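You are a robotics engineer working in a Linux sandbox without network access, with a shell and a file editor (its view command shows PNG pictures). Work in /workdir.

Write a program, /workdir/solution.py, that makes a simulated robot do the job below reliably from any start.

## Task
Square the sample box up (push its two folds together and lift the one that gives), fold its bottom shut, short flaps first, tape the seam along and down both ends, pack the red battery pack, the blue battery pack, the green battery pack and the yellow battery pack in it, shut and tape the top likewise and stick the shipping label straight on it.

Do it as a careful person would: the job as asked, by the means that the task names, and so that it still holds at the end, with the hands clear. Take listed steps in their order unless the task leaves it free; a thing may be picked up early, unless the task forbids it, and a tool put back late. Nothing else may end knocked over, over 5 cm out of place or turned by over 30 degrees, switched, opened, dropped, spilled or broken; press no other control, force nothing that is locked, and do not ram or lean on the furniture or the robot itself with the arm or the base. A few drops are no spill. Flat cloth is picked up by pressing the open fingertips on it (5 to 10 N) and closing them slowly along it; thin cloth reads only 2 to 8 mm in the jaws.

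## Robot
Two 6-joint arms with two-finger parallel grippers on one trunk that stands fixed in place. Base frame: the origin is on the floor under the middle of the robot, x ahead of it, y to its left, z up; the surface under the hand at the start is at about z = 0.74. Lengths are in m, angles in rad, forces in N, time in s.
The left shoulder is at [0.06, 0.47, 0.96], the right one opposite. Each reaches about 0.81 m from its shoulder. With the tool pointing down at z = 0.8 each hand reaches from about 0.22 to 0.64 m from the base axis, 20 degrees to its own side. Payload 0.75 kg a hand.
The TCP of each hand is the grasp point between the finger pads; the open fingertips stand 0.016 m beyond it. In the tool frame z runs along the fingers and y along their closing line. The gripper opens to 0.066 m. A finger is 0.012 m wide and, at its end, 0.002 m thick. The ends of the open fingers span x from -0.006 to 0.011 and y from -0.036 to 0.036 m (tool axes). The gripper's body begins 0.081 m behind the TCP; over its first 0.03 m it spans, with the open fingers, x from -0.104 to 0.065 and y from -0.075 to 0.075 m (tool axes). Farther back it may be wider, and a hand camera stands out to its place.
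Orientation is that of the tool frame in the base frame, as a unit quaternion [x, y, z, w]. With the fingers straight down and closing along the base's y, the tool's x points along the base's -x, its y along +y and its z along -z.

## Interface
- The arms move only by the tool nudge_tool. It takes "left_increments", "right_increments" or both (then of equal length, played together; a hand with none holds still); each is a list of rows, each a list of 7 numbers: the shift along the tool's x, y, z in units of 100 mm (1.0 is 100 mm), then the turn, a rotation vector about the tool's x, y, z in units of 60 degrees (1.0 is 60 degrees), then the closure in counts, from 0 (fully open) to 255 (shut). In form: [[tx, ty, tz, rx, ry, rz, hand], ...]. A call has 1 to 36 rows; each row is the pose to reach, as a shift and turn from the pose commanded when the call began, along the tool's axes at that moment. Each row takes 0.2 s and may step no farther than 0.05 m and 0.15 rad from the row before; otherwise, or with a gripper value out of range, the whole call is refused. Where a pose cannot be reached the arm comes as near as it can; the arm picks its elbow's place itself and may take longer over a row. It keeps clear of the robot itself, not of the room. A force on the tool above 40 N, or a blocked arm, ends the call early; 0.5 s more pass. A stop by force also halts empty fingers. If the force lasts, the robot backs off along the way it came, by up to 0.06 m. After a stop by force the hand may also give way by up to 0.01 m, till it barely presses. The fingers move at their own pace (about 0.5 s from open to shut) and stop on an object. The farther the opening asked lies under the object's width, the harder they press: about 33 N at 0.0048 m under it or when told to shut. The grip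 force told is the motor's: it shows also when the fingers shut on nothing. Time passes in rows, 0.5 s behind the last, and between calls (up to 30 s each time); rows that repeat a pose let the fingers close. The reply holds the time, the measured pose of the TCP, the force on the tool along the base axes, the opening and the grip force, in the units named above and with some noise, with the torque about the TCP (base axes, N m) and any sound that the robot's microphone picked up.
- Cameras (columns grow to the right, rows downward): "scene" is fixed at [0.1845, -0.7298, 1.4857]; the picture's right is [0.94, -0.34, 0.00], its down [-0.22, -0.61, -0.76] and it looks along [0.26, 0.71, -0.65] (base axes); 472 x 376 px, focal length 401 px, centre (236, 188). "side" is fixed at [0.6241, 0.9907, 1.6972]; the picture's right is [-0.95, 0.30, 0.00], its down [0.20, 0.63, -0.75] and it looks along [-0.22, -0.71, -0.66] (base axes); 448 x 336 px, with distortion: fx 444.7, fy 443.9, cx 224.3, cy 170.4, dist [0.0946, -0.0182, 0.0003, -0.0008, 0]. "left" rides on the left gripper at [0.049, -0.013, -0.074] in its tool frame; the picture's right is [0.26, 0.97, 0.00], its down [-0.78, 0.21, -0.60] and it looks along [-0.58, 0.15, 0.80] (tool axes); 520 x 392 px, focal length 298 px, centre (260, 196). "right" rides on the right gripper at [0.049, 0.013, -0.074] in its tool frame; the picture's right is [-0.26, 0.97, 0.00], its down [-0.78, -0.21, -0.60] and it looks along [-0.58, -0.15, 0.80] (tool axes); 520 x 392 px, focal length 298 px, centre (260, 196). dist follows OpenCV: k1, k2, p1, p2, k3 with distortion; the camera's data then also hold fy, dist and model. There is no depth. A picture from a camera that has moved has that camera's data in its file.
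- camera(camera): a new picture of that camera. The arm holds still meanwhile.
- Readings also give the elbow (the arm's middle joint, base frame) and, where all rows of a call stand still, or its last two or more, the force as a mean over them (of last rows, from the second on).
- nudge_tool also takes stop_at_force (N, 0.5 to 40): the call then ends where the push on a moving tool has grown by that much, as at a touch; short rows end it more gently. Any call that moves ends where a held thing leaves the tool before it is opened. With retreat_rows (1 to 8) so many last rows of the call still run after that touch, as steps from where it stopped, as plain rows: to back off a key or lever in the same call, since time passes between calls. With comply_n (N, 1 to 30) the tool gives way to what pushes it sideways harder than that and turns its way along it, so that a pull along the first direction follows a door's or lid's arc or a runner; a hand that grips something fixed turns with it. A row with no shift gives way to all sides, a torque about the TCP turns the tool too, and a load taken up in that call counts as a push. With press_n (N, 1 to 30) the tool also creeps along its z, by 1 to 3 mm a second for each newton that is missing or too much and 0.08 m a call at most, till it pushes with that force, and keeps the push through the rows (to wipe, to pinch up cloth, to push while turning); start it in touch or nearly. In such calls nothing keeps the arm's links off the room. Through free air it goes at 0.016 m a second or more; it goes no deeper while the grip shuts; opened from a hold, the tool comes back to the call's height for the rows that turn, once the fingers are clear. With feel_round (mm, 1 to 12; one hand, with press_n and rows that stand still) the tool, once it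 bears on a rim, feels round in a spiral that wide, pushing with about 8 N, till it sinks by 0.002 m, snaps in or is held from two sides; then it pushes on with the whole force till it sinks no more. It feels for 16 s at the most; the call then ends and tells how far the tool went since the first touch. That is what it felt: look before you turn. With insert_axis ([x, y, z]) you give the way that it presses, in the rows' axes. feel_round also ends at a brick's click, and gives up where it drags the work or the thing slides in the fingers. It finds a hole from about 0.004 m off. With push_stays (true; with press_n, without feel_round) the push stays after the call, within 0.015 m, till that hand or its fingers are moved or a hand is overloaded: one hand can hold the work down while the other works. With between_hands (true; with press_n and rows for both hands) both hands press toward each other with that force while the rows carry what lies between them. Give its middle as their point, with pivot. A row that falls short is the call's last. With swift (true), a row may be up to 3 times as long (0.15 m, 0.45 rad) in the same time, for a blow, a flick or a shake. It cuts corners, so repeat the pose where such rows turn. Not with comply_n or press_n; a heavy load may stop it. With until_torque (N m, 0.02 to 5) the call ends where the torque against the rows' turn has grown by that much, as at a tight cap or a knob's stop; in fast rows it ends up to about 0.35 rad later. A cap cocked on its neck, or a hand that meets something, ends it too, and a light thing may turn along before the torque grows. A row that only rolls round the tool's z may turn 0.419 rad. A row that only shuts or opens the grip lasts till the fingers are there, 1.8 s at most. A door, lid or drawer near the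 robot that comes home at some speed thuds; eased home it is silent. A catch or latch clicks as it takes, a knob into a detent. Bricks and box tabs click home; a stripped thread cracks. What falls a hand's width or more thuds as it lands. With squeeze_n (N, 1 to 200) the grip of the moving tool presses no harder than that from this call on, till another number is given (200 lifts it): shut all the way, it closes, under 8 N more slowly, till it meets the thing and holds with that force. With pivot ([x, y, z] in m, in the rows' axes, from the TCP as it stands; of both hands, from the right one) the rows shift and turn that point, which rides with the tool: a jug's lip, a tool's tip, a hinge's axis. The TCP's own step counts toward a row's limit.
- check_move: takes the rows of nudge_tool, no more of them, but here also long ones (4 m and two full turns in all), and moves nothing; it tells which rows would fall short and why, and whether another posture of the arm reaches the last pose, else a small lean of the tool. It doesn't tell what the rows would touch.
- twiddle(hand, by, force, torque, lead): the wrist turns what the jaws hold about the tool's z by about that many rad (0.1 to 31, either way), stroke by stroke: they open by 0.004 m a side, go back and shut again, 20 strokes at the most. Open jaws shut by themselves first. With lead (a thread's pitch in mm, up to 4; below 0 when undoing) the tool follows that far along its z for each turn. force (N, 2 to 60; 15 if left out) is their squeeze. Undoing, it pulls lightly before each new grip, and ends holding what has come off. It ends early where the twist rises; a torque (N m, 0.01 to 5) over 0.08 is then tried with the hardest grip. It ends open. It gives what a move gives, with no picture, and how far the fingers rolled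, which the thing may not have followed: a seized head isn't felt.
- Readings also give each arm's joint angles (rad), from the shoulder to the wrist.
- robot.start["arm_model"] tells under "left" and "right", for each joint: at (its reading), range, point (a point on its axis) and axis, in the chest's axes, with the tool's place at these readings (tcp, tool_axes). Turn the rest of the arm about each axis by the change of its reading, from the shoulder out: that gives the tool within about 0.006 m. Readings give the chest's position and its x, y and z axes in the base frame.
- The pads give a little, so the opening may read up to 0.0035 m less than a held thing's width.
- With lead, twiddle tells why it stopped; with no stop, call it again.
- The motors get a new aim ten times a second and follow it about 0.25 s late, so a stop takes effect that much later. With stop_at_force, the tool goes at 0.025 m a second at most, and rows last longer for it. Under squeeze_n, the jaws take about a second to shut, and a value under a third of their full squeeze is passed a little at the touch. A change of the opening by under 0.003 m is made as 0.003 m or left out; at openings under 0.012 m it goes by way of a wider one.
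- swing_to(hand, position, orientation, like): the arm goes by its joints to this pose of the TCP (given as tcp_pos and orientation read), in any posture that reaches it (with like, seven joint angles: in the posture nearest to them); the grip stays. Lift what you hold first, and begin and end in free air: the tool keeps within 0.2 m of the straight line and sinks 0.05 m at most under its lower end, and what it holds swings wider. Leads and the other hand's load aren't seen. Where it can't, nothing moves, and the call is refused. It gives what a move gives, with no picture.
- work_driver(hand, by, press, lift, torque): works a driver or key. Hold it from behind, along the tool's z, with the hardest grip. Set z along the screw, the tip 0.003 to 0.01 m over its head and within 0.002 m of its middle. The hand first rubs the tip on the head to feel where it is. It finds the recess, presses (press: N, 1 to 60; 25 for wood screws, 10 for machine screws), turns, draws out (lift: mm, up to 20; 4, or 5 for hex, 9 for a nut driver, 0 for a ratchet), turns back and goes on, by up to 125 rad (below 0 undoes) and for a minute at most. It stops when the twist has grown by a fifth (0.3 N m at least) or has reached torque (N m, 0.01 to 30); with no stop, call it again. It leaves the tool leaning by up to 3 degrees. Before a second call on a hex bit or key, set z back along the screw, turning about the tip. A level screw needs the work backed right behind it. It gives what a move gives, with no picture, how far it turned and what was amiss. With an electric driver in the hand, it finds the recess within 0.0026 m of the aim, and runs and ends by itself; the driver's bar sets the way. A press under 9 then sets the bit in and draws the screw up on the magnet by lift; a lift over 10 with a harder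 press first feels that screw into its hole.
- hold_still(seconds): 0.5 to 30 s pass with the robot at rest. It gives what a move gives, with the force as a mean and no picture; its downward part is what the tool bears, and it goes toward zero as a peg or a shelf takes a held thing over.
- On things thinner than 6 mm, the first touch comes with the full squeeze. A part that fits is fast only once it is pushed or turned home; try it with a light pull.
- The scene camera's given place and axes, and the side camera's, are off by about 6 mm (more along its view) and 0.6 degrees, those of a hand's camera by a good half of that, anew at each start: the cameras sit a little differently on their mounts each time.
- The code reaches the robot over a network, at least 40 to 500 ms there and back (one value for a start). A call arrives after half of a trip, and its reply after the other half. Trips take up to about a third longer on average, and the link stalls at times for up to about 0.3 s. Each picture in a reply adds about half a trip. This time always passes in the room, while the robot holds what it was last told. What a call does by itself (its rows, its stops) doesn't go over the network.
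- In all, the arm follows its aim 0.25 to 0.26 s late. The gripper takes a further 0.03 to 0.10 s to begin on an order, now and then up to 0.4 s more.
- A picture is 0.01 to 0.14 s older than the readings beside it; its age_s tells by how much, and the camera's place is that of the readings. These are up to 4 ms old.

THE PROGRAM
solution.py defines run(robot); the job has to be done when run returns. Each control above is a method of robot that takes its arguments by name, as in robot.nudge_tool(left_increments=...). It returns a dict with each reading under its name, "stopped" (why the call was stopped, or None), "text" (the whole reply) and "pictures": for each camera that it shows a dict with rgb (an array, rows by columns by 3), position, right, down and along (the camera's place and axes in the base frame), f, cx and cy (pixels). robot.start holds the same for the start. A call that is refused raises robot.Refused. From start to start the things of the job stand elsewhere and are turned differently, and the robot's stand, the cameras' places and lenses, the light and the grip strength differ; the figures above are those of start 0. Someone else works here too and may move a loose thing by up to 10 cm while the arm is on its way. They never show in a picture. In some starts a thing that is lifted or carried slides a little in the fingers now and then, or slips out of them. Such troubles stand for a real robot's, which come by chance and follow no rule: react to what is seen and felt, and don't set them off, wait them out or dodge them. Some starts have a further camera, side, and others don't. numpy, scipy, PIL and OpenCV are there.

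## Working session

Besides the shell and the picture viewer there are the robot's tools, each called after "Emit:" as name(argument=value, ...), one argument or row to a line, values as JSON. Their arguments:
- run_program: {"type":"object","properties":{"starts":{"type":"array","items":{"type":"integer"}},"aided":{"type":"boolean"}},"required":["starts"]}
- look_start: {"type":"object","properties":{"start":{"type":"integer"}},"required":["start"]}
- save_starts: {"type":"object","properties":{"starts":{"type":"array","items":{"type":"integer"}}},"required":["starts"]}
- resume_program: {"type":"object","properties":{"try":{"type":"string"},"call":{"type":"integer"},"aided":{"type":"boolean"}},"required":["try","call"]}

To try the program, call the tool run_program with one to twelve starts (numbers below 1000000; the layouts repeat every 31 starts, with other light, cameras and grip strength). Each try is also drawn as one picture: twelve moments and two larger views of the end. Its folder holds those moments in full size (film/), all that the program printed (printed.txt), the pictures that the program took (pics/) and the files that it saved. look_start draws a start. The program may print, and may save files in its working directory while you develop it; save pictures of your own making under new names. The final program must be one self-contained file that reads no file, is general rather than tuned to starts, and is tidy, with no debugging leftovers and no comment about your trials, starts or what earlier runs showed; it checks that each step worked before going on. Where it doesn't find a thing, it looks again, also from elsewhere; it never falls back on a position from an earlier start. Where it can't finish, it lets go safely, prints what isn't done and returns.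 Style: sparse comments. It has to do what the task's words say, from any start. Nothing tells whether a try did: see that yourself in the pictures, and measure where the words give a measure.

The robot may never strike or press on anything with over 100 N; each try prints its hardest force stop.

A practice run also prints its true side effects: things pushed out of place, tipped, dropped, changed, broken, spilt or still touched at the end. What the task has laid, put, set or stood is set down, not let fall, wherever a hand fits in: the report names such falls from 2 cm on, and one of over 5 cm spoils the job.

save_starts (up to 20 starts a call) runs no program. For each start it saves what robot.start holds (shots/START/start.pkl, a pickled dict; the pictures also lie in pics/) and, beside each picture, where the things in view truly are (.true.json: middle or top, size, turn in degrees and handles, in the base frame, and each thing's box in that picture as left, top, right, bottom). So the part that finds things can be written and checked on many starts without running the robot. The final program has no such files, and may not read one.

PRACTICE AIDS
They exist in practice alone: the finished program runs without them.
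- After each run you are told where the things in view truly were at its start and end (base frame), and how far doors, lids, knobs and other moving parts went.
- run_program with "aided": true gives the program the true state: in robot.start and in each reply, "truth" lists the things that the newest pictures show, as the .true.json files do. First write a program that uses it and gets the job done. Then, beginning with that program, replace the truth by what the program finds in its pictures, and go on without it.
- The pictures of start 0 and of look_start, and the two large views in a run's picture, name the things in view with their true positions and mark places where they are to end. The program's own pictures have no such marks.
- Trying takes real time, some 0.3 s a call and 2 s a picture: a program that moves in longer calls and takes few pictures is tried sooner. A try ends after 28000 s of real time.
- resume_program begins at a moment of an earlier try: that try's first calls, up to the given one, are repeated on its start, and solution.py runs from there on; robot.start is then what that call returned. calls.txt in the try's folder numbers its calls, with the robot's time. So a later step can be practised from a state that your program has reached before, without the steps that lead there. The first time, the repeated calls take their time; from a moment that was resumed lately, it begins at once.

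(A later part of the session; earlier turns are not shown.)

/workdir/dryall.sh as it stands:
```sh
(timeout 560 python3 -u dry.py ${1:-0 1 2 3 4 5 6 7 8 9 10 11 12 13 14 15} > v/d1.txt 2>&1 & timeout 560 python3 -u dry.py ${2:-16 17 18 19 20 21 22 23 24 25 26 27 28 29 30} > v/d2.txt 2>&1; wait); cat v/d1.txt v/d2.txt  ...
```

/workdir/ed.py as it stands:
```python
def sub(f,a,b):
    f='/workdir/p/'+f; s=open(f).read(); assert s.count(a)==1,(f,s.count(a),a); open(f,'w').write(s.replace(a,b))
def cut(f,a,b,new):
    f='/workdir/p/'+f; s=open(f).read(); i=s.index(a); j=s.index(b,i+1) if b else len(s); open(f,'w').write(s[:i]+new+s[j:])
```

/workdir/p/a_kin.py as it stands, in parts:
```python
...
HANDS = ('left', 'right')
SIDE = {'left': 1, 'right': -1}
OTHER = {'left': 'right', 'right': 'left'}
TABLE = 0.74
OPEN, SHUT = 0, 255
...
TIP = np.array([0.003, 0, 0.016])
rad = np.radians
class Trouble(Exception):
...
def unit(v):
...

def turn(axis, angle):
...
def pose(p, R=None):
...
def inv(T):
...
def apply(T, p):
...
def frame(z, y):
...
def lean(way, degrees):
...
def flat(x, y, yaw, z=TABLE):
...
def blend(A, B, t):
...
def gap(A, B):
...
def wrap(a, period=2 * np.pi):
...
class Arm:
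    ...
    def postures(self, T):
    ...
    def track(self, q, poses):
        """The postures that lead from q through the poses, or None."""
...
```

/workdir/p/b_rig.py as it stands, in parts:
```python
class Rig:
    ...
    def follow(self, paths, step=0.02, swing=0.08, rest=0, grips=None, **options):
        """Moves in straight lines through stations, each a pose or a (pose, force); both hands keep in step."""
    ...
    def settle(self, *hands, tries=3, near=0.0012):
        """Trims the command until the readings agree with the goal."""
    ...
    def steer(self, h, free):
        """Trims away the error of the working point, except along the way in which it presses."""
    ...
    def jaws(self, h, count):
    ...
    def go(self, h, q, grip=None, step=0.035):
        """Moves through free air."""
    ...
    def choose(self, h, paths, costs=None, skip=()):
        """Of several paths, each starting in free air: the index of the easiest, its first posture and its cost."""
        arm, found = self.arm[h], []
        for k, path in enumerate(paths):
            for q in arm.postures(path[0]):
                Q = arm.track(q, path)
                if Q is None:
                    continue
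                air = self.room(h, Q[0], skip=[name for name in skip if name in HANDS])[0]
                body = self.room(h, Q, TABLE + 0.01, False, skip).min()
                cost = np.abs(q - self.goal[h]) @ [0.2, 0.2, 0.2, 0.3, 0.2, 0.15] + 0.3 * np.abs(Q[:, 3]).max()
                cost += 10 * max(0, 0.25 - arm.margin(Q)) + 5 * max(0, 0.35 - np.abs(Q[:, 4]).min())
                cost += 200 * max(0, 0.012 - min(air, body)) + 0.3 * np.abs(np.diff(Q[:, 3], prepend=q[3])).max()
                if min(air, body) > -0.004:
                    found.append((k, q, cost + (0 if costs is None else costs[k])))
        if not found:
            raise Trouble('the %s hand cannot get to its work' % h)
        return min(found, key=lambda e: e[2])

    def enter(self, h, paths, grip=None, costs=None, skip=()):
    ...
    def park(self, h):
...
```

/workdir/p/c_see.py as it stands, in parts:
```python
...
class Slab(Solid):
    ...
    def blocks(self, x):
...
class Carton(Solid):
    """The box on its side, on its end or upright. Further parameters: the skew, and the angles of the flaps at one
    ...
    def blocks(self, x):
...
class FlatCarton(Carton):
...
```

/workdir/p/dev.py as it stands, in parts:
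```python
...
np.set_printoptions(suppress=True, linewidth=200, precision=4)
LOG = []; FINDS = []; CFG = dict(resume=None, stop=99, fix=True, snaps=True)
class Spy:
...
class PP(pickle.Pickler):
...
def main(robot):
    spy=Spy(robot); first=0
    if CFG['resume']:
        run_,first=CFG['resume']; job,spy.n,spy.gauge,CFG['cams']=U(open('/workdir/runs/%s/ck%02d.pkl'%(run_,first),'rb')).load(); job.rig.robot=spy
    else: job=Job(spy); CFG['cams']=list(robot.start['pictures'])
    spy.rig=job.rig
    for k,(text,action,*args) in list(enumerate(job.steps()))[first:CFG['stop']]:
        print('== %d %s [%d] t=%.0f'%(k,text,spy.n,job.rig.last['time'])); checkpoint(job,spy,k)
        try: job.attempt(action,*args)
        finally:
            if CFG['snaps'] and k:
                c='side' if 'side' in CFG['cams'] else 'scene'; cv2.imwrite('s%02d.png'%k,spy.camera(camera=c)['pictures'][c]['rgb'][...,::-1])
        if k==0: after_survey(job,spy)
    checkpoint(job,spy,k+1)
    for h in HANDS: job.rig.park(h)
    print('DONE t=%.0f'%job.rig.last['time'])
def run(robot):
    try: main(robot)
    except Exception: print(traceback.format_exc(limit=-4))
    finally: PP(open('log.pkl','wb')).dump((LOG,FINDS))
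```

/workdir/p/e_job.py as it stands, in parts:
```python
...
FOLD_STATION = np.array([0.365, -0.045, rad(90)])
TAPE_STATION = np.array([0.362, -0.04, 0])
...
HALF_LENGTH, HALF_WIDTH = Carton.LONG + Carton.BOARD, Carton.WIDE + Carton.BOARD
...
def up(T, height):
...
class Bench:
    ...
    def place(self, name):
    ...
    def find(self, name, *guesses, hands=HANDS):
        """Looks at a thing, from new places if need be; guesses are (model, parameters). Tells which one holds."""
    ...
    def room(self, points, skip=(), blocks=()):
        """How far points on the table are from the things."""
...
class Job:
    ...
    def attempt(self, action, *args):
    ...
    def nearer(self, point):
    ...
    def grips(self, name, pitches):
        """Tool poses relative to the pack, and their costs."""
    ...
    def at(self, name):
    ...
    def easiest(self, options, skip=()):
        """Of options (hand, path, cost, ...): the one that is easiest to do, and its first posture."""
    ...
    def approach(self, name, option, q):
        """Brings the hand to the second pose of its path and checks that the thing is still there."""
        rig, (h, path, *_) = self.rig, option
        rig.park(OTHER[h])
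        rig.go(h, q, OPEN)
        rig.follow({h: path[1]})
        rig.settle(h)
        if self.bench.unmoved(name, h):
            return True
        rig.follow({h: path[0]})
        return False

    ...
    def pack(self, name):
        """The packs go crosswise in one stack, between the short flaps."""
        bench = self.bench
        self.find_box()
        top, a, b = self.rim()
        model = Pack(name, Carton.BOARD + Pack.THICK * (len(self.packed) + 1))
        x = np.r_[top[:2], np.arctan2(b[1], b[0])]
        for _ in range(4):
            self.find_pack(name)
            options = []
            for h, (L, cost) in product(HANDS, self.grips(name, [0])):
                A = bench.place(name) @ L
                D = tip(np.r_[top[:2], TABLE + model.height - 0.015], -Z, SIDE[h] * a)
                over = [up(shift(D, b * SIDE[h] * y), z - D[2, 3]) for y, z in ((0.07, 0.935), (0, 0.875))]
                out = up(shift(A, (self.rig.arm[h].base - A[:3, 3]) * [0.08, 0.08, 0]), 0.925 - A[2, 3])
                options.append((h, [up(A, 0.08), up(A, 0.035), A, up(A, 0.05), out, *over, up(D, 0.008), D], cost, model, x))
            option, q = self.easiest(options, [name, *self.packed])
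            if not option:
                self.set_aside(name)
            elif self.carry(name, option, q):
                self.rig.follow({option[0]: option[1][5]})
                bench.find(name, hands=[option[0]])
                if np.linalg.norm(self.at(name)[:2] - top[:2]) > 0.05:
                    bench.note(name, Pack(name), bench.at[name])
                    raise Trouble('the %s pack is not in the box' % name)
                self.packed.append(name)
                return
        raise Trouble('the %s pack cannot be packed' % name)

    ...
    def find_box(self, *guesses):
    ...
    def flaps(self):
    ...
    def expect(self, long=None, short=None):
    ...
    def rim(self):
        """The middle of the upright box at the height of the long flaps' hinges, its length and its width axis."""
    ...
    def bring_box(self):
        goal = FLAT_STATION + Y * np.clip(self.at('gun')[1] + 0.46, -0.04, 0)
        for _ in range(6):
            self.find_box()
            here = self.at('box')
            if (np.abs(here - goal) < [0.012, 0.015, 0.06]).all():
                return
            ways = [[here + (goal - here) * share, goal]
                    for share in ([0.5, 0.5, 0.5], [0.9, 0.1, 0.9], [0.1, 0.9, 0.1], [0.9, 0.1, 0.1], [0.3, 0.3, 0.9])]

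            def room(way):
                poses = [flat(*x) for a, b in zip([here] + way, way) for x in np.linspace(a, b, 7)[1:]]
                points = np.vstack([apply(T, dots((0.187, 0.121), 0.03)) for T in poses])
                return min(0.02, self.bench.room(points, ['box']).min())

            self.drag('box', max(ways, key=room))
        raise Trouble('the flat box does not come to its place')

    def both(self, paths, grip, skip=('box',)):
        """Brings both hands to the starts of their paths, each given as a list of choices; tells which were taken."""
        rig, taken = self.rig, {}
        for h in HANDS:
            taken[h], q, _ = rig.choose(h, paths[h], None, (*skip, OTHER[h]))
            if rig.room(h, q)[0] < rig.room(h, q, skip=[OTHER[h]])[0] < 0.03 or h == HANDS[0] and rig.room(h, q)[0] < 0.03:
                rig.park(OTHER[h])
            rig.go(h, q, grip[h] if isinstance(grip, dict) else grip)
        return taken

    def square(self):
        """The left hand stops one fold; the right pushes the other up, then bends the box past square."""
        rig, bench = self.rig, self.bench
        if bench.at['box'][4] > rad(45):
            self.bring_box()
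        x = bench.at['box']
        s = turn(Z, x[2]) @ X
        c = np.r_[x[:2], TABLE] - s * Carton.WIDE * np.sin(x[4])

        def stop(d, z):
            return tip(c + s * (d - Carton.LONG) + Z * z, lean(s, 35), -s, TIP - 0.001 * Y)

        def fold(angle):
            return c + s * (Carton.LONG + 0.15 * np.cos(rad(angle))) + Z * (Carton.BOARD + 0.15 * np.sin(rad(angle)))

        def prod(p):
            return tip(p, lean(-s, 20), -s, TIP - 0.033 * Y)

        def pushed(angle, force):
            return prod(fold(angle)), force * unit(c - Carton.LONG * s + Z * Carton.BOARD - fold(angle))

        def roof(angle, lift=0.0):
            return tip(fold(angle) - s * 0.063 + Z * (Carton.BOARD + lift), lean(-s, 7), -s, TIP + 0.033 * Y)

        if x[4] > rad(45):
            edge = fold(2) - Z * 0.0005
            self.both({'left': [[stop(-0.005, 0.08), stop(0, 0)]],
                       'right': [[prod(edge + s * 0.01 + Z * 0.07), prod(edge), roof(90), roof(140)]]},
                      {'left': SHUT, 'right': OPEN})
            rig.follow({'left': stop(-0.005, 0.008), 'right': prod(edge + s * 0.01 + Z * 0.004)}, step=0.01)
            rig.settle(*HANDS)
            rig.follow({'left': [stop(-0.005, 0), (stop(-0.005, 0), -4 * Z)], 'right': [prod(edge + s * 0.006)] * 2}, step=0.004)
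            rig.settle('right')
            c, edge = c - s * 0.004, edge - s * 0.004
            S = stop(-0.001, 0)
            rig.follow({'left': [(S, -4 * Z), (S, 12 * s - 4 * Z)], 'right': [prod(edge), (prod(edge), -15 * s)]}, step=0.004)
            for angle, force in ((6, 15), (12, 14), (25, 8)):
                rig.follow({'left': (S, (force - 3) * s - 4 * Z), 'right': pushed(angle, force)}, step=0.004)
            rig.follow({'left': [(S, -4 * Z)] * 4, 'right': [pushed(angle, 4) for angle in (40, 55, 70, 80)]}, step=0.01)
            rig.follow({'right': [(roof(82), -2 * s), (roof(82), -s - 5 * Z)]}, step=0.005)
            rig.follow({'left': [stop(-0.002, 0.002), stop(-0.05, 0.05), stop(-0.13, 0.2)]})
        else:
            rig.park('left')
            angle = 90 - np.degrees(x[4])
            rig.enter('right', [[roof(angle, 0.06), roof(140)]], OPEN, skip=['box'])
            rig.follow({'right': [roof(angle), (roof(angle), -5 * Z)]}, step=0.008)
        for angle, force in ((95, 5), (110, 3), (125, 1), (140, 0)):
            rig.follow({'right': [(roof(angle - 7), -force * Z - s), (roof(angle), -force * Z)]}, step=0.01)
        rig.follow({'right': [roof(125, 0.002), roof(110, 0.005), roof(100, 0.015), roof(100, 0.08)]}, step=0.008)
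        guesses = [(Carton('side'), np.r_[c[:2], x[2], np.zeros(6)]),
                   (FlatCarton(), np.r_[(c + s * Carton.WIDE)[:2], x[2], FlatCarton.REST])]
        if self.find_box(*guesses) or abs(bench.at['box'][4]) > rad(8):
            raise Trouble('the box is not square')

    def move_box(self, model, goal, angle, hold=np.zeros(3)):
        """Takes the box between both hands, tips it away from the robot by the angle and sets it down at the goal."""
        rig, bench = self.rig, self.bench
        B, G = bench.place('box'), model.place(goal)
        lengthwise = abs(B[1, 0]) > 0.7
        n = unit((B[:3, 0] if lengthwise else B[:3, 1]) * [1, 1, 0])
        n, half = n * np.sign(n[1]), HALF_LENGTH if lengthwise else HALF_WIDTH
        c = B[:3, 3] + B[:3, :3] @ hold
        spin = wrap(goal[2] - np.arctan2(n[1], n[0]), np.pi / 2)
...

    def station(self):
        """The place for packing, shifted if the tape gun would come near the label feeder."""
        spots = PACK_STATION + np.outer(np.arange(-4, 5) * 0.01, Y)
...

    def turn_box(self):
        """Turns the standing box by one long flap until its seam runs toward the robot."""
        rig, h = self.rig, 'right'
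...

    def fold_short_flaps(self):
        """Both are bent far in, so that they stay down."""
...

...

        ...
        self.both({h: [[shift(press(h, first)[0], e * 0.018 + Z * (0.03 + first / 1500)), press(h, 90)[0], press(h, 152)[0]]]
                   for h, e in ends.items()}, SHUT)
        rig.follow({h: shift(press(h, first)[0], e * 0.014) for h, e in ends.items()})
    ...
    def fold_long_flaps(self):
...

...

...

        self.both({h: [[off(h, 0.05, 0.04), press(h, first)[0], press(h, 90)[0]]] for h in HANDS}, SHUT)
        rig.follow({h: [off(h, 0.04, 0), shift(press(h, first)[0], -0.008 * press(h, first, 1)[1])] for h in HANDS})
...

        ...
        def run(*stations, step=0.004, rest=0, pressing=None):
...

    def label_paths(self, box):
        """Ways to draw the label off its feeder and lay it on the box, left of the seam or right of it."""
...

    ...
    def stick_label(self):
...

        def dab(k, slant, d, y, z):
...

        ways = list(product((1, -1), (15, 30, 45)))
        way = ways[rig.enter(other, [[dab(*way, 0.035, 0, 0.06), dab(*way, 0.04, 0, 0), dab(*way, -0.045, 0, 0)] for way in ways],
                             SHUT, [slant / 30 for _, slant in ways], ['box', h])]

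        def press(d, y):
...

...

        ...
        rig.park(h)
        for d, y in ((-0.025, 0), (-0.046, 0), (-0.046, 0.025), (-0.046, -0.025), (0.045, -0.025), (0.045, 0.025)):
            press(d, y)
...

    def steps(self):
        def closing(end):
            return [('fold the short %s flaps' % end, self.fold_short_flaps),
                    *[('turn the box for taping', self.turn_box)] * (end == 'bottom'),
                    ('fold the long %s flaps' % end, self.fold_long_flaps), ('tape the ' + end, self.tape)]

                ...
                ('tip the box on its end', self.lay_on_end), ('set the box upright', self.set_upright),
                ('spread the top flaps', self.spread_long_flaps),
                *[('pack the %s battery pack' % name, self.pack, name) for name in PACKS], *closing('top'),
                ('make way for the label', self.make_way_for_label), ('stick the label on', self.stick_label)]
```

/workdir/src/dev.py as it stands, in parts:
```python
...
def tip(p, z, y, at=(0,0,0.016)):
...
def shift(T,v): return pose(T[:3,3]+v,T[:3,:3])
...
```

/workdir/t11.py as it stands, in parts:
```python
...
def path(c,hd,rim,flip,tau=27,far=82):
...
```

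```bash
cd /workdir; cat src/e10.py | cut -c1-240; grep -l "e10\|(125,1),(140,0)" runs/0[012]*/solution.py; grep -n "def tip\|def tilt" -A4 src/*.py | head -20
```

```text
def drag(g,h,p,d0,q,d1):
    y0=natural(d0); y1=natural(d1)
    g.sweep({h:tip(p+Z*0.07,-Z,y0)},{h:0}); g.follow({h:tip(p+Z*0.02,-Z,y0)}); g.settle(h)
    g.follow({h:[tip(p+Z*0.012,-Z,y0),(tip(p+Z*0.012,-Z,y0),-7*Z)]},step=0.005); state(g,'press',[h])
    F=-7*Z+3*unit(q-p)
    g.follow({h:[(tip(p+Z*0.012,-Z,y0),F),(tip(q+Z*0.012,-Z,y1),F)]},step=0.01); state(g,'drag',[h])
    g.follow({h:[tip(q+Z*0.012,-Z,y1),tip(q+Z*0.1,-Z,y1)]})
def main(robot):
    g=setup(robot,0); g.robot.n=98; home(g); snap(g,'side',tag='ready')
    c,s,u=boxpose(g)
    drag(g,'right',c+s*0.075,s,np.array([0.42,-0.04-0.075,0.74]),-Y)
    g.sweep({'right':tip([0.4,-0.35,0.95],-Z,Y)}); snap(g,'side',tag='dragged')
    c,s,u=boxpose(g); print(c)
    def L(d,z): return tip(c+s*(d-0.11)+Z*z,tilt(s,35),-s,(0.003,-0.001,0.016))
    def fold(th): return c+s*(0.11+0.15*np.cos(rad(th)))+Z*(0.0036+0.15*np.sin(rad(th)))
    def R(p,t=20): return tip(p,tilt(-s,t),-s,(0.003,-0.033,0.016))
    def diag(th): return unit(c-0.11*s+Z*0.0036-fold(th))
    p0=fold(2)-Z*0.0005
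    g.sweep({'left':L(-0.005,0.08),'right':R(p0+s*0.01+Z*0.07)},{'left':255,'right':0})
    g.follow({'left':L(-0.005,0.008),'right':R(p0+s*0.01+Z*0.004)},step=0.01); g.settle(*HANDS)
    g.follow({'left':[L(-0.005,0),(L(-0.005,0),-4*Z)],'right':[R(p0+s*0.006)]*2},step=0.004); g.settle('right'); state(g,'down')
    c=c-s*0.004; p0=p0-s*0.004
    g.follow({'left':[(L(-0.001,0),-4*Z),(L(-0.001,0),-4*Z+12*s)],'right':[R(p0),(R(p0),-15*s)]},step=0.004); state(g,'push'); print(angles(g.robot))
    snap(g,'left','right',tag='poke')
    for th,F in ((6,15),(12,14),(25,8)):
        g.follow({'left':(L(-0.001,0),-4*Z+(F-3)*s),'right':(R(fold(th)),F*diag(th))},step=0.004); state(g,'lift',['right']); print(angles(g.robot),brief(g.robot,'sample box'))
    if thing(g.robot,'sample box left wall')['now']<8: return
    g.follow({'left':[(L(-0.001,0),-4*Z)]*4,'right':[(R(fold(th)),4*diag(th)) for th in (40,55,70,80)]},step=0.01); state(g,'up'); snap(g,'side','scene',tag='80')
    def top(th,lift=0): return tip(fold(th)-s*0.063+Z*(0.0036+lift),tilt(-s,7),-s,(0.003,0.033,0.016))
    g.follow({'right':[(top(82),-2*s),(top(82),-s-5*Z)]},step=0.005); state(g,'top',['right']); snap(g,'right',tag='top')
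    g.follow({'left':[L(-0.002,0.002),L(-0.05,0.05),L(-0.13,0.2)]}); snap(g,'side',tag='free')
    for th,F in ((95,5),(110,3),(125,1),(140,0)):
        g.follow({'right':[(top(th-7),-F*Z-s),(top(th),-F*Z)]},step=0.01); state(g,'over',['right']); print(angles(g.robot),brief(g.robot,'sample box'))
    snap(g,'side','scene',tag='140')
    g.follow({'right':[top(125,0.002),top(110,0.005),top(100,0.015),top(100,0.08)]},step=0.008)
    g.sweep({'right':tip([0.4,-0.35,1.0],-Z,Y)}); snap(g,'side','scene',tag='rest')
runs/015_start0/solution.py
src/dev.py:49:def tip(p, z, y, at=(0,0,0.016)):
src/dev.py-50-    R=frame(z,y); return pose(np.array(p)-R@np.array(at),R)
src/dev.py-51-def home(g):
src/dev.py-52-    for h,p in (('left',[0.3,0.35,1.05]),('right',[0.3,-0.40,1.05])):
src/dev.py-53-        g.swing(h,g.arm[h].reach(pose(p,frame(-Z,Y)),np.array([0,0,1.5,0,1.5,0])))
src/dev.py:54:def tilt(d,deg): return unit(d)*np.sin(rad(deg))-Z*np.cos(rad(deg))
src/dev.py-55-def viewpose(g,h,eye,at,down):
src/dev.py-56-    return pose(eye,frame(np.array(at,float)-eye,down))@inv(g.arm[h].eye)
src/dev.py-57-def touch(g,h,d=0.02,limit=3.0):
src/dev.py-58-    T=g.aim(h); f0=g.force(h)[2]
```

```bash
cd /workdir; cat > e.py <<'EOF'
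exec(open('ed.py').read())
# dev: quiet, strict
sub('dev.py',"CFG = dict(resume=None, stop=99, fix=True, snaps=True)","""CFG = dict(resume=None, stop=99, fix=True, snaps=True, strict=True)
import builtins
OUT=[]
def print(*a):
    s=' '.join(map(str,a)); OUT.append(s)""")
sub('dev.py',"        try: job.attempt(action,*args)\n","        try: action(*args) if CFG['strict'] else job.attempt(action,*args)\n")
cut('dev.py',"def run(robot):",None,'''def run(robot):
    try: main(robot)
    except Exception as e: print('FAILED',repr(e),[(f.name,f.lineno) for f in traceback.extract_tb(e.__traceback__)[2:]])
    finally:
        PP(open('log.pkl','wb')).dump((LOG,FINDS)); open('out.txt','w').write('\\n'.join(OUT)+'\\n')
        builtins.print([s for s in OUT if s.startswith('==')][-1:],*[s[:200] for s in OUT if s.startswith(('trouble','FAILED','DONE'))][-4:],sep='\\n')
''')
# choose: follow the turns finely
sub('b_rig.py',"""            for q in arm.postures(path[0]):
                Q = arm.track(q, path)
""","""            path = path[:1] + [blend(A, B, t) for A, B in zip(path, path[1:])
                               for t in np.linspace(0, 1, 2 + int(gap(A, B)[1] / 0.5))[1:]]
            for q in arm.postures(path[0]):
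                Q = arm.track(q, path)
""")
sub('e_job.py',"""            for h, (L, cost) in product(HANDS, self.grips(name, [0])):""","""            for h, k, (L, cost) in product(HANDS, (1, -1), self.grips(name, [0])):""")
sub('e_job.py',"-Z, SIDE[h] * a)\n                over","-Z, k * a)\n                over")
# drag
sub('e_job.py',"""            if (np.abs(here - goal) < [0.012, 0.015, 0.06]).all():
                return
            ways = [[here + (goal - here) * share, goal]""","""            if (np.abs(here - goal) < [0.014, 0.018, 0.15]).all():
                return
            beyond = goal + np.clip(goal - here, -1, 1) * [0.08, 0.08, 0] + Z * np.clip(goal[2] - here[2], -0.14, 0.14)
            ways = [[here + (beyond - here) * share, beyond]""")
cut('e_job.py',"    def square(self):","    def move_box(",'''    def square(self):
        """The left hand stops one fold; the right pushes the other up, then bends the box past square."""
        rig, bench = self.rig, self.bench
        if bench.at['box'][4] > rad(82):
            self.bring_box()
        x = bench.at['box']
        s, first = turn(Z, x[2]) @ X, 90 - np.degrees(x[4])
        c = np.r_[x[:2], TABLE] - s * Carton.WIDE * np.sin(x[4])

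        def stop(d, z):
            return tip(c + s * (d - Carton.LONG) + Z * z, lean(s, 35), -s, TIP - 0.001 * Y)

        def fold(angle):
            return c + s * (Carton.LONG + 0.15 * np.cos(rad(angle))) + Z * (Carton.BOARD + 0.15 * np.sin(rad(angle)))

        def prod(angle, out=0.0, z=0.0):
            depth = np.interp(angle, [12, 35], [0.0005, 0.013])
            return tip(fold(angle) + s * out + Z * z, lean(-s, 20), -s, TIP - 0.033 * Y - depth * Z)

        def pushed(angle, force):
            return prod(angle), force * unit(c - Carton.LONG * s + Z * Carton.BOARD - fold(angle))

        def roof(angle, lift=0.0):
            p = fold(angle) - s * np.interp(angle, [90, 120], [0.06, 0.056]) + Z * (Carton.BOARD + lift)
            return tip(p, lean(-s, np.interp(angle, [100, 125], [14, 7])), -s, TIP + 0.033 * Y)

        self.both({'left': [[stop(-0.005, 0.08), stop(0, 0)]],
                   'right': [[prod(first, 0.01, 0.07), prod(first), roof(90), roof(140)]]}, {'left': SHUT, 'right': OPEN})
        rig.follow({'left': stop(-0.007, 0.008), 'right': prod(first, 0.012, 0.004)}, step=0.01)
        rig.settle(*HANDS)
        rig.follow({'left': [stop(-0.005, 0), (stop(-0.005, 0), -4 * Z)], 'right': [prod(first, 0.006)] * 2}, step=0.004)
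        rig.settle('right')
        c = c - s * 0.004
        S = stop(-0.001, 0)
        for angle, force in ((2, 0), (2, 15), (6, 15), (12, 14), (25, 8)) * bool(first < 8):
            rig.follow({'left': (S, max(0, force - 3) * s - 4 * Z), 'right': pushed(angle, force)}, step=0.004)
        rig.follow({'left': [(S, -4 * Z)] * 4, 'right': [pushed(angle, 4) for angle in np.linspace(max(first, 40), 82, 4)]},
                   step=0.01)
        rig.follow({'right': [(roof(85), -2 * s), (roof(85), -2 * s - 5 * Z)]}, step=0.005)
        rig.follow({'left': [stop(-0.002, 0.002), stop(-0.05, 0.05), stop(-0.13, 0.2)]})
        for angle, force in ((95, 5), (110, 3), (125, 1), (140, 0)):
            rig.follow({'right': [(roof(angle - 7), -force * Z - s), (roof(angle), -force * Z)]}, step=0.01)
        rig.follow({'right': [roof(125, 0.002), roof(110, 0.005), roof(100, 0.015), roof(100, 0.08)]}, step=0.008)
        guesses = [(Carton('side'), np.r_[(c + s * Carton.WIDE * np.sin(a))[:2], x[2], 0, a, np.zeros(4)])
                   for a in rad([0, 30, 60])]
        self.find_box(*guesses, (FlatCarton(), np.r_[(c + s * Carton.WIDE)[:2], x[2], FlatCarton.REST]))
        if abs(bench.at['box'][4]) > rad(8):
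            raise Trouble('the box is not square')

''')
cut('e_job.py',"    def label_paths(","        rig.settle(h)\n        rig.follow({h: lay[1:]}",'''    def label_paths(self):
        """Ways to draw the label off its feeder, more steeply if the box is near, and to lay it beside the seam."""
        L, options = self.bench.place('label'), []
        top = flat(*self.at('box'), self.rim()[0][2] + Carton.BOARD / 2) @ pose(0.008 * X)
        for h, k, pitch, yaw in product(HANDS, (1, -1), (65, 55, 45, 35), (0, 12, 24)):
            way = turn(Z, rad(-SIDE[h] * yaw)) @ X

            def held(d, y, z, pitch):
                return tip([d, y, z], lean(way, pitch), k * Z)

            A = L @ held(-0.048, 0, 0, pitch)
            draw = [up(shift(A, -0.045 * A[:3, 2]), 0.04), shift(A, -0.025 * A[:3, 2]), A]
            draw += [L @ held(-0.048 - d, 0, z + t * (65 - pitch) / 1000, pitch + t * (63 - pitch))
                     for d, z, t in ((0.015, 0.01, 0.15), (0.04, 0.03, 0.5), (0.08, 0.05, 0.85), (0.12, 0.11, 1))]
            lay = [top @ held(d, SIDE[h] * 0.03, z, 63)
                   for d, z in ((-0.031, 0.1), (-0.031, 0.065), (-0.039, 0.045), (-0.045, 0.02), (-0.048, 0.007))]
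            options.append((h, draw + lay[:1], (65 - pitch) / 15 + yaw / 12, lay, top @ pose(SIDE[h] * 0.03 * Y)))
        return options

    def stick_label(self):
        rig, bench = self.rig, self.bench
        for name in self.packed:
            rig.blocks[name] = []
        for _ in range(3):
            bench.find('label', hands=[self.nearer(bench.place('label')[:3, 3])])
            option, q = self.easiest(self.label_paths(), ['label'])
            if not option:
                raise Trouble('the label is out of reach')
            if self.approach('label', option, q):
                break
        else:
            raise Trouble('the label is not where it was seen')
        h, draw, _, lay, goal = option
        other = OTHER[h]
        rig.jaws(h, 155)
        rig.follow({h: draw[2]}, step=0.008)
        rig.settle(h)
        rig.jaws(h, SHUT)
        rig.follow({h: draw[3:]}, step=0.008)
''')
sub('e_job.py',"('make way for the label', self.make_way_for_label), ","")
sub('e_job.py',"*closing('top'),\n                ('stick","*closing('top'),\n                ('stick")
EOF
python3 e.py && sh dryall.sh "0 1 3 7 8 10 12" "13 16 21 22 23 26 29"
```

```text
#### layout 0
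17 fold the short top flaps 0s [('fold_short_flaps:572', 'r', 'margin 0.01'), ('fold_short_flaps:574', 'r', 'margin 0.03')]  # 1
17 fold the short top flaps 0s [('fold_short_flaps:572', 'r', 'margin 0.01'), ('fold_short_flaps:574', 'r', 'margin 0.03')]  # 3
17 fold the short top flaps 0s [('fold_short_flaps:572', 'r', 'margin 0.01'), ('fold_short_flaps:574', 'r', 'margin 0.03')]  # 7
17 fold the short top flaps 0s [('fold_short_flaps:572', 'r', 'margin 0.01'), ('fold_short_flaps:574', 'r', 'margin 0.03')] 
20 stick the label on 1s [] the left hand cannot reach [ 0.42 -0.07  0.85] [('stick_label', 834), ('press', 820), ('follow', 90)] # 8
3 fetch the far packs 3s [('tidy:303', 'r', 'margin 0.00')] 
17 fold the short top flaps 0s [('fold_short_flaps:572', 'r', 'margin 0.01'), ('fold_short_flaps:574', 'r', 'margin 0.03')]  # 10
17 fold the short top flaps 0s [('fold_short_flaps:572', 'r', 'margin 0.01'), ('fold_short_flaps:574', 'r', 'margin 0.03')] 
20 stick the label on 0s [] the left hand cannot reach [ 0.42 -0.07  0.85] [('stick_label', 834), ('press', 820), ('follow', 90)] # 12
11 set the box upright 0s [] the left hand cannot get to its work [('set_upright', 517), ('move_box', 488), ('both', 406)] # 13
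4 square the box up 1s [('square:442', 'l', 'red -0.005'), ('square:447', 'l', 'red -0.005'), ('square:448', 'l', 'red -0.005'), ('square:451', 'l', 'red -0.005')] 
17 fold the short top flaps 0s [('fold_short_flaps:572', 'r', 'margin 0.01'), ('fold_short_flaps:574', 'r', 'margin 0.03')] 
20 stick the label on 1s [] the left hand cannot reach [ 0.42 -0.07  0.85] [('stick_label', 834), ('press', 820), ('follow', 90)] # 16
17 fold the short top flaps 0s [('fold_short_flaps:572', 'r', 'margin 0.01'), ('fold_short_flaps:574', 'r', 'margin 0.02')]  # 21
17 fold the short top flaps 0s [('fold_short_flaps:572', 'r', 'margin 0.01'), ('fold_short_flaps:574', 'r', 'margin 0.03')]  # 22
11 set the box upright 0s [] the left hand cannot get to its work [('set_upright', 517), ('move_box', 488), ('both', 406)] # 23
11 set the box upright 0s [] the left hand cannot get to its work [('set_upright', 517), ('move_box', 488), ('both', 406)] # 26
17 fold the short top flaps 0s [('fold_short_flaps:572', 'r', 'margin 0.01'), ('fold_short_flaps:574', 'r', 'margin 0.03')]  # 29
3 fetch the far packs 2s [('tidy:303', 'r', 'margin 0.01')] 
17 fold the short top flaps 0s [('fold_short_flaps:572', 'r', 'margin 0.01'), ('fold_short_flaps:574', 'r', 'margin 0.03')] 
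```

```bash
cd /workdir; grep -A3 "layout \(12\|22\|23\|13\|21\|10\|16\)$" v/d1.txt v/d2.txt | grep "packs\|layout" | cut -c1-200; cat >> dry.py <<'EOF'
if os.environ.get('X'): exec(os.environ['X'])
EOF
X='
B=job.bench.place("box"); print(B[:3,3],job.station(),job.at("label"))
orig=Rig.choose
def ch(self,h,paths,costs=None,skip=()):
    arm=self.arm[h]
    for k,path in enumerate(paths):
        for q in arm.postures(path[0]):
            Q=arm.track(q,path)
            if Q is None: print(h,k,"none"); continue
            c,r=arm.balls(Q,0.066,False)
            print(h,k,"air %.3f"%self.room(h,Q[0],skip=HANDS)[0],"table %.3f"%((c[...,2]-r).min()-TABLE),{n:round(min((outside(b,c)-r).min() for b in bl),3) for n,bl in self.blocks.items() if min((outside(b,c)-r).min() for b in bl)<0.02})
    return orig(self,h,paths,costs,skip)
Rig.choose=ch
job.set_upright()
' python3 dry.py 12 2>&1 | cut -c1-200 | grep -v "^ *File\|\^\^\|~~"
```

```text
v/d1.txt:#### layout 10
v/d1.txt-  packs [('r', 0.29, 0.2, -90, 2), ('b', 0.6, -0.31, -60, 2), ('g', 0.6, -0.31, -60, 1), ('y', 0.29, 0.2, -90, 1)]
v/d1.txt:#### layout 12
v/d1.txt-  packs [('r', 0.31, 0.22, 0, 3), ('b', 0.31, 0.22, 0, 2), ('g', 0.55, -0.2, -90, 1), ('y', 0.31, 0.22, 0, 1)]
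v/d2.txt:#### layout 13
v/d2.txt-  packs [('r', 0.3, 0.2, -60, 2), ('b', 0.59, -0.31, 60, 2), ('g', 0.3, 0.2, 120, 1), ('y', 0.59, -0.31, 60, 1)]
v/d2.txt:#### layout 16
v/d2.txt-  packs [('r', 0.59, -0.33, -90, 1), ('b', 0.31, 0.28, 0, 2), ('g', 0.31, 0.28, 0, 1), ('y', 0.3, 0.2, 0, 1)]
v/d2.txt:#### layout 21
v/d2.txt-  packs [('r', 0.41, 0.21, -120, 1), ('b', 0.3, 0.2, 0, 1), ('g', 0.51, 0.2, -180, 1), ('y', 0.56, -0.2, 90, 1)]
v/d2.txt:#### layout 22
v/d2.txt-  packs [('r', 0.38, 0.21, -30, 2), ('b', 0.35, 0.31, 30, 1), ('g', 0.38, 0.21, -30, 1), ('y', 0.53, 0.19, 0, 1)]
v/d2.txt:#### layout 23
v/d2.txt-  packs [('r', 0.3, 0.2, 30, 3), ('b', 0.3, 0.2, 30, 2), ('g', 0.59, -0.31, 90, 1), ('y', 0.3, 0.2, 30, 1)]
#### layout 12
  packs [('r', 0.31, 0.22, 0, 3), ('b', 0.31, 0.22, 0, 2), ('g', 0.55, -0.2, -90, 1), ('y', 0.31, 0.22, 0, 1)]
11 set the box upright 0s [] the left hand cannot get to its work [('set_upright', 517), ('move_box', 488), ('both', 406)]
  12 s cpu, 459 s robot, box [ 0.35 -0.04  0.  ]
[ 0.35   -0.04    0.8536] [ 0.365  -0.015   0.0349] [ 0.6268 -0.097  -0.0695]
left 0 none
left 0 air 0.042 table 0.008 {'red': np.float64(-0.013), 'blue': np.float64(-0.013), 'yellow': np.float64(-0.007)}
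left 1 air 0.042 table -0.015 {'red': np.float64(-0.028), 'blue': np.float64(-0.031), 'yellow': np.float64(-0.031)}
left 1 none
left 2 none
left 2 air 0.042 table 0.023 {'red': np.float64(-0.011), 'blue': np.float64(-0.009), 'yellow': np.float64(0.006)}
left 3 air 0.042 table 0.004 {'red': np.float64(-0.022), 'blue': np.float64(-0.03), 'yellow': np.float64(-0.016)}
left 3 none
left 4 none
left 4 air 0.042 table 0.035 {'red': np.float64(-0.006), 'blue': np.float64(0.003), 'yellow': np.float64(0.019)}
left 5 none
left 5 none
Traceback (most recent call last):
Trouble: the left hand cannot get to its work
```

```bash
cd /workdir; python3 tools.py v/a.png 2 1.3 runs/044_start12/s01.png runs/044_start12/s02.png runs/044_start4/s01.png runs/044_start0/s04.png
```

```text
(no output)
```

View /workdir/v/a.png

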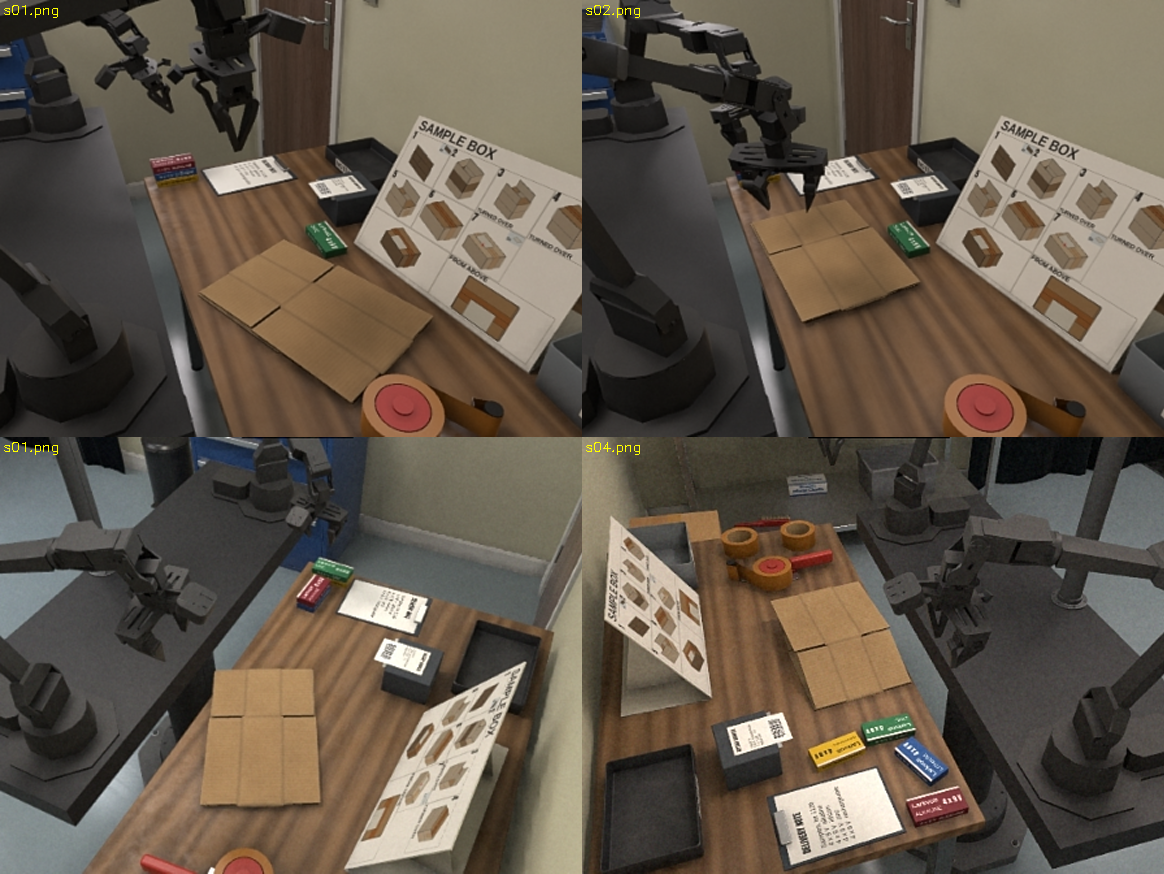

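```bash
cd /workdir; cat > e.py <<'EOF'
exec(open('ed.py').read())
sub('e_job.py',"self.at('gun')[1] + 0.46, -0.04, 0)","self.at('gun')[1] + 0.46, -0.06, 0)")
cut('e_job.py',"    def both(self","    def square(",'''    def choices(self, paths):
        return {h: self.rig.choose(h, paths[h], None, ('box', OTHER[h])) for h in HANDS}

    def both(self, paths, grips):
        """Brings both hands to the starts of their paths, each given as a list of choices; tells which were taken."""
        rig, chosen = self.rig, self.choices(paths)
        if rig.room('left', chosen['left'][1])[0] < min(0.04, rig.room('left', chosen['left'][1], skip=['right'])[0]):
            rig.park('right')
        for h, grip in zip(HANDS, grips):
            rig.go(h, chosen[h][1], grip)
        return {h: chosen[h][0] for h in HANDS}

''')
s=open('p/e_job.py').read()
s=s.replace("{'left': SHUT, 'right': OPEN})","(SHUT, OPEN))").replace("for h, e in ends.items()}, SHUT)","for h, e in ends.items()}, (SHUT, SHUT))").replace("for h in HANDS}, SHUT)","for h in HANDS}, (SHUT, SHUT))")
open('p/e_job.py','w').write(s)
cut('e_job.py',"    def move_box(","    def station(",'''    def tipping(self, model, goal, hold):
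        """The motions of the box, the way from it to the left hand, and each hand's choice of holds and paths."""
        B, G = self.bench.place('box'), model.place(goal)
        lengthwise = abs(B[1, 0]) > 0.7
        n = unit((B[:3, 0] if lengthwise else B[:3, 1]) * [1, 1, 0])
        n, half = n * np.sign(n[1]), HALF_LENGTH if lengthwise else HALF_WIDTH
        c = apply(B, hold)
        spin = wrap(goal[2] - np.arctan2(n[1], n[0]), np.pi / 2)
        end = G[:3, 3] + turn(Z, spin) @ turn(n, np.pi / 2) @ (c - B[:3, 3])
        stations = [(c + 0.012 * Z, 0), *[([0.355, c[1] + (end[1] - c[1]) * t, TABLE + 0.172], t) for t in np.linspace(0, 1, 7)],
                    (end + 0.012 * Z, 1), (end, 1)]
        motions = [pose(p, turn(Z, spin * t) @ turn(n, np.pi / 2 * t)) @ pose(-c) for p, t in stations]
        d, holds, paths = lean(np.cross(n, Z), 60), {h: [] for h in HANDS}, {h: [] for h in HANDS}
        for (h, k), slant, flip in product(SIDE.items(), (25, 33, 40), (1, -1)):
            z, y = d * np.sin(rad(slant)) - k * n * np.cos(rad(slant)), flip * np.cross(d, n)
            point = np.array([0.009 if frame(z, y)[:, 0] @ n * k < 0 else -0.003, 0, 0.016])
            T = tip(c + k * n * half, z, y, point)
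            holds[h].append((T, point))
            paths[h].append([shift(T, k * n * 0.04 + Z * 0.1), T, *[M @ T for M in motions]])
        return motions, n, holds, paths

    def tip_box(self, model, station, hold):
        """Takes the box between both hands, tips it a quarter turn away and sets it down as near the station as fits."""
        rig, bench = self.rig, self.bench
        for dy in (0, -0.03, -0.06, -0.09, -0.12, 0.03):
            goal = np.r_[station + Y * dy, np.zeros(6)]
            motions, n, holds, paths = self.tipping(model, goal, hold)
            try:
                taken, T = self.both(paths, (OPEN, OPEN)), {}
                break
            except Trouble:
                pass
        else:
            raise Trouble('there is no room to turn the box over')
        for h in HANDS:
            T[h], rig.arm[h].point = holds[h][taken[h]]

        def squeezed(M):
            return {h: (M @ T[h], -7 * k * M[:3, :3] @ n) for h, k in SIDE.items()}

        rig.follow({h: shift(T[h], k * n * 0.012) for h, k in SIDE.items()})
        rig.settle(*HANDS, near=0.002)
        rig.follow({h: [T[h], squeezed(np.eye(4))[h]] for h in HANDS}, step=0.005)
        rig.follow({h: [squeezed(M)[h] for M in motions[:-1]] for h in HANDS}, step=0.012, swing=0.07)
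        down = motions[-1]
        for h in HANDS:
            rig.steer(h, down[:3, :3] @ n)
        rig.follow(squeezed(down), step=0.004, rest=1)
        rig.follow({h: [shift(down @ T[h], k * down[:3, :3] @ n * y + Z * z) for y, z in ((0, 0), (0.015, 0), (0.05, 0.1))]
                    for h, k in SIDE.items()}, step=0.012)
        for h in HANDS:
            rig.arm[h].point = TIP
        if self.find_box((model, goal), (bench.model['box'], bench.at['box'])):
            raise Trouble('the box did not turn over')

    def stand_up(self):
        self.tip_box(Carton('upright'), FOLD_STATION, np.zeros(3))

    def lay_on_end(self):
        self.tip_box(Carton('end', 90), np.array([0.35, self.at('box')[1], 0]), -0.015 * Z)

    def set_upright(self):
        self.tip_box(Carton('upright', 90), self.station(), -0.015 * Z)

''')
cut('e_job.py',"    def turn_box(","    def fold_short_flaps(",'''    def slide_box(self, station):
        """Slides and turns the standing box by one long flap."""
        rig = self.rig
        for _ in range(4):
            top, a, b = self.rim()
            here = self.at('box')
            goal = np.r_[station[:2], here[2] + wrap(station[2] - here[2] - 0.7, np.pi) + 0.7]
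            if (np.abs(here - goal) < [0.008, 0.012, 0.06]).all():
                return
            options = []
            for h, (side, angle), k in product(HANDS, zip((b, -b), rad(self.flaps())), (1, -1)):
                T = tip(top + side * (0.0768 - 0.05 * np.sin(angle)) + Z * 0.05, -Z, k * side)
                way = [up(flat(*x), 0.002) @ inv(flat(*here)) @ T for x in np.linspace(here, goal, 9)]
                options.append((h, [up(T, 0.06), T, *way], 3 * abs(angle)))
            option, q = self.easiest(options, ['box'])
            if not option:
                raise Trouble('the box is out of reach')
            h, (_, T, *way), _ = option
            rig.park(OTHER[h])
            rig.go(h, q, 110)
            rig.follow({h: up(T, 0.035)})
            rig.settle(h)
            rig.follow({h: T}, step=0.01)
            rig.jaws(h, SHUT)
            rig.follow({h: way}, step=0.008, swing=0.06)
            rig.settle(h, tries=1)
            rig.jaws(h, 110)
            rig.follow({h: up(way[-1], 0.06)})
            model, x = self.expect()
            self.find_box((model, np.r_[station, x[3:] if abs(goal[2] - station[2]) < 1 else x[[3, 4, 6, 5, 8, 7]]]))
        raise Trouble('the box does not come to its place')

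''')
sub('e_job.py',"*[('turn the box for taping', self.turn_box)]","*[('turn the box for taping', self.slide_box, TAPE_STATION)]")
sub('e_job.py',"('spread the top flaps', self.spread_long_flaps),","('place the box for packing', lambda: self.slide_box(self.station())),\n                ('spread the top flaps', self.spread_long_flaps),")
cut('e_job.py',"    def label_paths(","    def stick_label(",'''    def label_paths(self):
        """Ways to draw the label off its feeder, more steeply if the box is near, and to lay it on the box."""
        L, options = self.bench.place('label'), []
        middle = flat(*self.at('box'), self.rim()[0][2] + Carton.BOARD / 2) @ pose(0.008 * X)
        for h, k, pitch, yaw in product(HANDS, (1, -1), (65, 55, 45, 35), (0, 12, 24)):
            way = turn(Z, rad(-SIDE[h] * yaw)) @ X
            top = middle @ pose(np.clip(0.015 * SIDE[h] - middle[1, 3], -0.03, 0.03) * Y)

            def held(d, z, pitch):
                return tip([d, 0, z], lean(way, pitch), k * Z)

            A = L @ held(-0.048, 0, pitch)
            draw = [up(shift(A, -0.045 * A[:3, 2]), 0.04), shift(A, -0.025 * A[:3, 2]), A]
            draw += [L @ held(-0.048 - d, z + t * (65 - pitch) / 1000, pitch + t * (63 - pitch))
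                     for d, z, t in ((0.015, 0.01, 0.15), (0.04, 0.03, 0.5), (0.08, 0.05, 0.85), (0.12, 0.11, 1))]
            lay = [top @ held(d, z, 63)
                   for d, z in ((-0.031, 0.1), (-0.031, 0.065), (-0.039, 0.045), (-0.045, 0.02), (-0.048, 0.007))]
            options.append((h, draw + lay[:1], (65 - pitch) / 15 + yaw / 12, lay, top))
        return options

''')
sub('e_job.py',"""        ways = list(product((1, -1), (15, 30, 45)))
        way = ways[rig.enter(other, [[dab(*way, 0.035, 0, 0.06), dab(*way, 0.04, 0, 0), dab(*way, -0.045, 0, 0)] for way in ways],
""","""        ways = list(product((1, -1), (15, 30, 45)))
        places = (-0.025, 0), (-0.046, 0), (-0.046, 0.025), (-0.046, -0.025), (0.045, -0.025), (0.045, 0.025)
        way = ways[rig.enter(other, [[dab(*way, 0.035, 0, 0.06)] + [dab(*way, *p, 0) for p in places] for way in ways],
""")
sub('e_job.py',"for d, y in ((-0.025, 0), (-0.046, 0), (-0.046, 0.025), (-0.046, -0.025), (0.045, -0.025), (0.045, 0.025)):","for d, y in places:")
EOF
python3 e.py; X='
rig=job.rig
for y in (-0.06,-0.04,-0.015,0.01,0.03):
  for x in (0.35,0.365,0.38):
    job.bench.note("box",Carton("upright",90),[x,y,rad(2),0,0,-0.7,-0.7,0,0]); NOTE=[]; M=[]
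    op=Rig.play
    def pl(s,t,*a,**k):
        for h,tr in t.items(): M.append((round(s.arm[h].margin(np.array(tr)),2),h[0],int(np.minimum(np.array(tr)-Arm.LOW,Arm.HIGH-np.array(tr)).min(0).argmin())))
        op(s,t,*a,**k)
    Rig.play=pl; out=[]
    for f in (job.fold_short_flaps,job.fold_long_flaps,job.tape):
        try: M=[]; f(); out.append(min(M))
        except Trouble as e: out.append(str(e))
    Rig.play=op; print(x,y,str(out).replace("np.float64",""),[n for n in NOTE if "margin" not in n[2]][:2])
' python3 dry.py 12 2>&1 | cut -c1-250
```

```text
#### layout 12
  packs [('r', 0.31, 0.22, 0, 3), ('b', 0.31, 0.22, 0, 2), ('g', 0.55, -0.2, -90, 1), ('y', 0.31, 0.22, 0, 1)]
18 fold the short top flaps 0s [('fold_short_flaps:585', 'r', 'margin 0.01'), ('fold_short_flaps:587', 'r', 'margin 0.03')] 
  18 s cpu, 923 s robot, box [ 0.365 -0.015  0.035]
0.35 -0.06 ['the left hand cannot get to its work', ((0.48), 'l', 1), ((0.33), 'l', 1)] []
0.365 -0.06 ['the left hand cannot get to its work', ((0.55), 'l', 1), ((0.32), 'l', 1)] []
0.38 -0.06 ['the left hand cannot get to its work', ((0.52), 'l', 1), ((0.3), 'l', 1)] []
0.35 -0.04 ['the right hand cannot get to its work', ((0.62), 'l', 1), ((0.41), 'l', 1)] []
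0.365 -0.04 ['the left hand cannot get to its work', ((0.6), 'l', 1), ((0.39), 'l', 1)] []
0.38 -0.04 ['the left hand cannot get to its work', ((0.57), 'l', 1), ((0.38), 'l', 1)] []
0.35 -0.015 ['the right hand cannot reach [ 0.22 -0.02  0.9 ]', ((0.09), 'r', 5), ((0.49), 'l', 1)] []
0.365 -0.015 [((0.01), 'r', 5), ((0.65), 'l', 1), ((0.47), 'l', 1)] []
0.38 -0.015 [((0.01), 'l', 1), ((0.62), 'l', 1), ((0.46), 'l', 1)] []
0.35 0.01 ['the right hand cannot reach [0.22 0.   0.9 ]', ((0.14), 'r', 5), ((0.48), 'r', 4)] []
0.365 0.01 [((0.02), 'r', 5), ((0.64), 'r', 1), ((0.44), 'r', 2)] []
0.38 0.01 [((0.05), 'r', 5), ((0.62), 'r', 1), ((0.29), 'r', 2)] []
0.35 0.03 [((0.0), 'r', 5), ((0.63), 'r', 1), ((0.44), 'r', 2)] []
0.365 0.03 [((0.03), 'r', 5), ((0.6), 'r', 1), ((0.29), 'r', 2)] []
0.38 0.03 [((0.06), 'r', 5), ((0.57), 'r', 1), ((0.04), 'r', 2)] []
```

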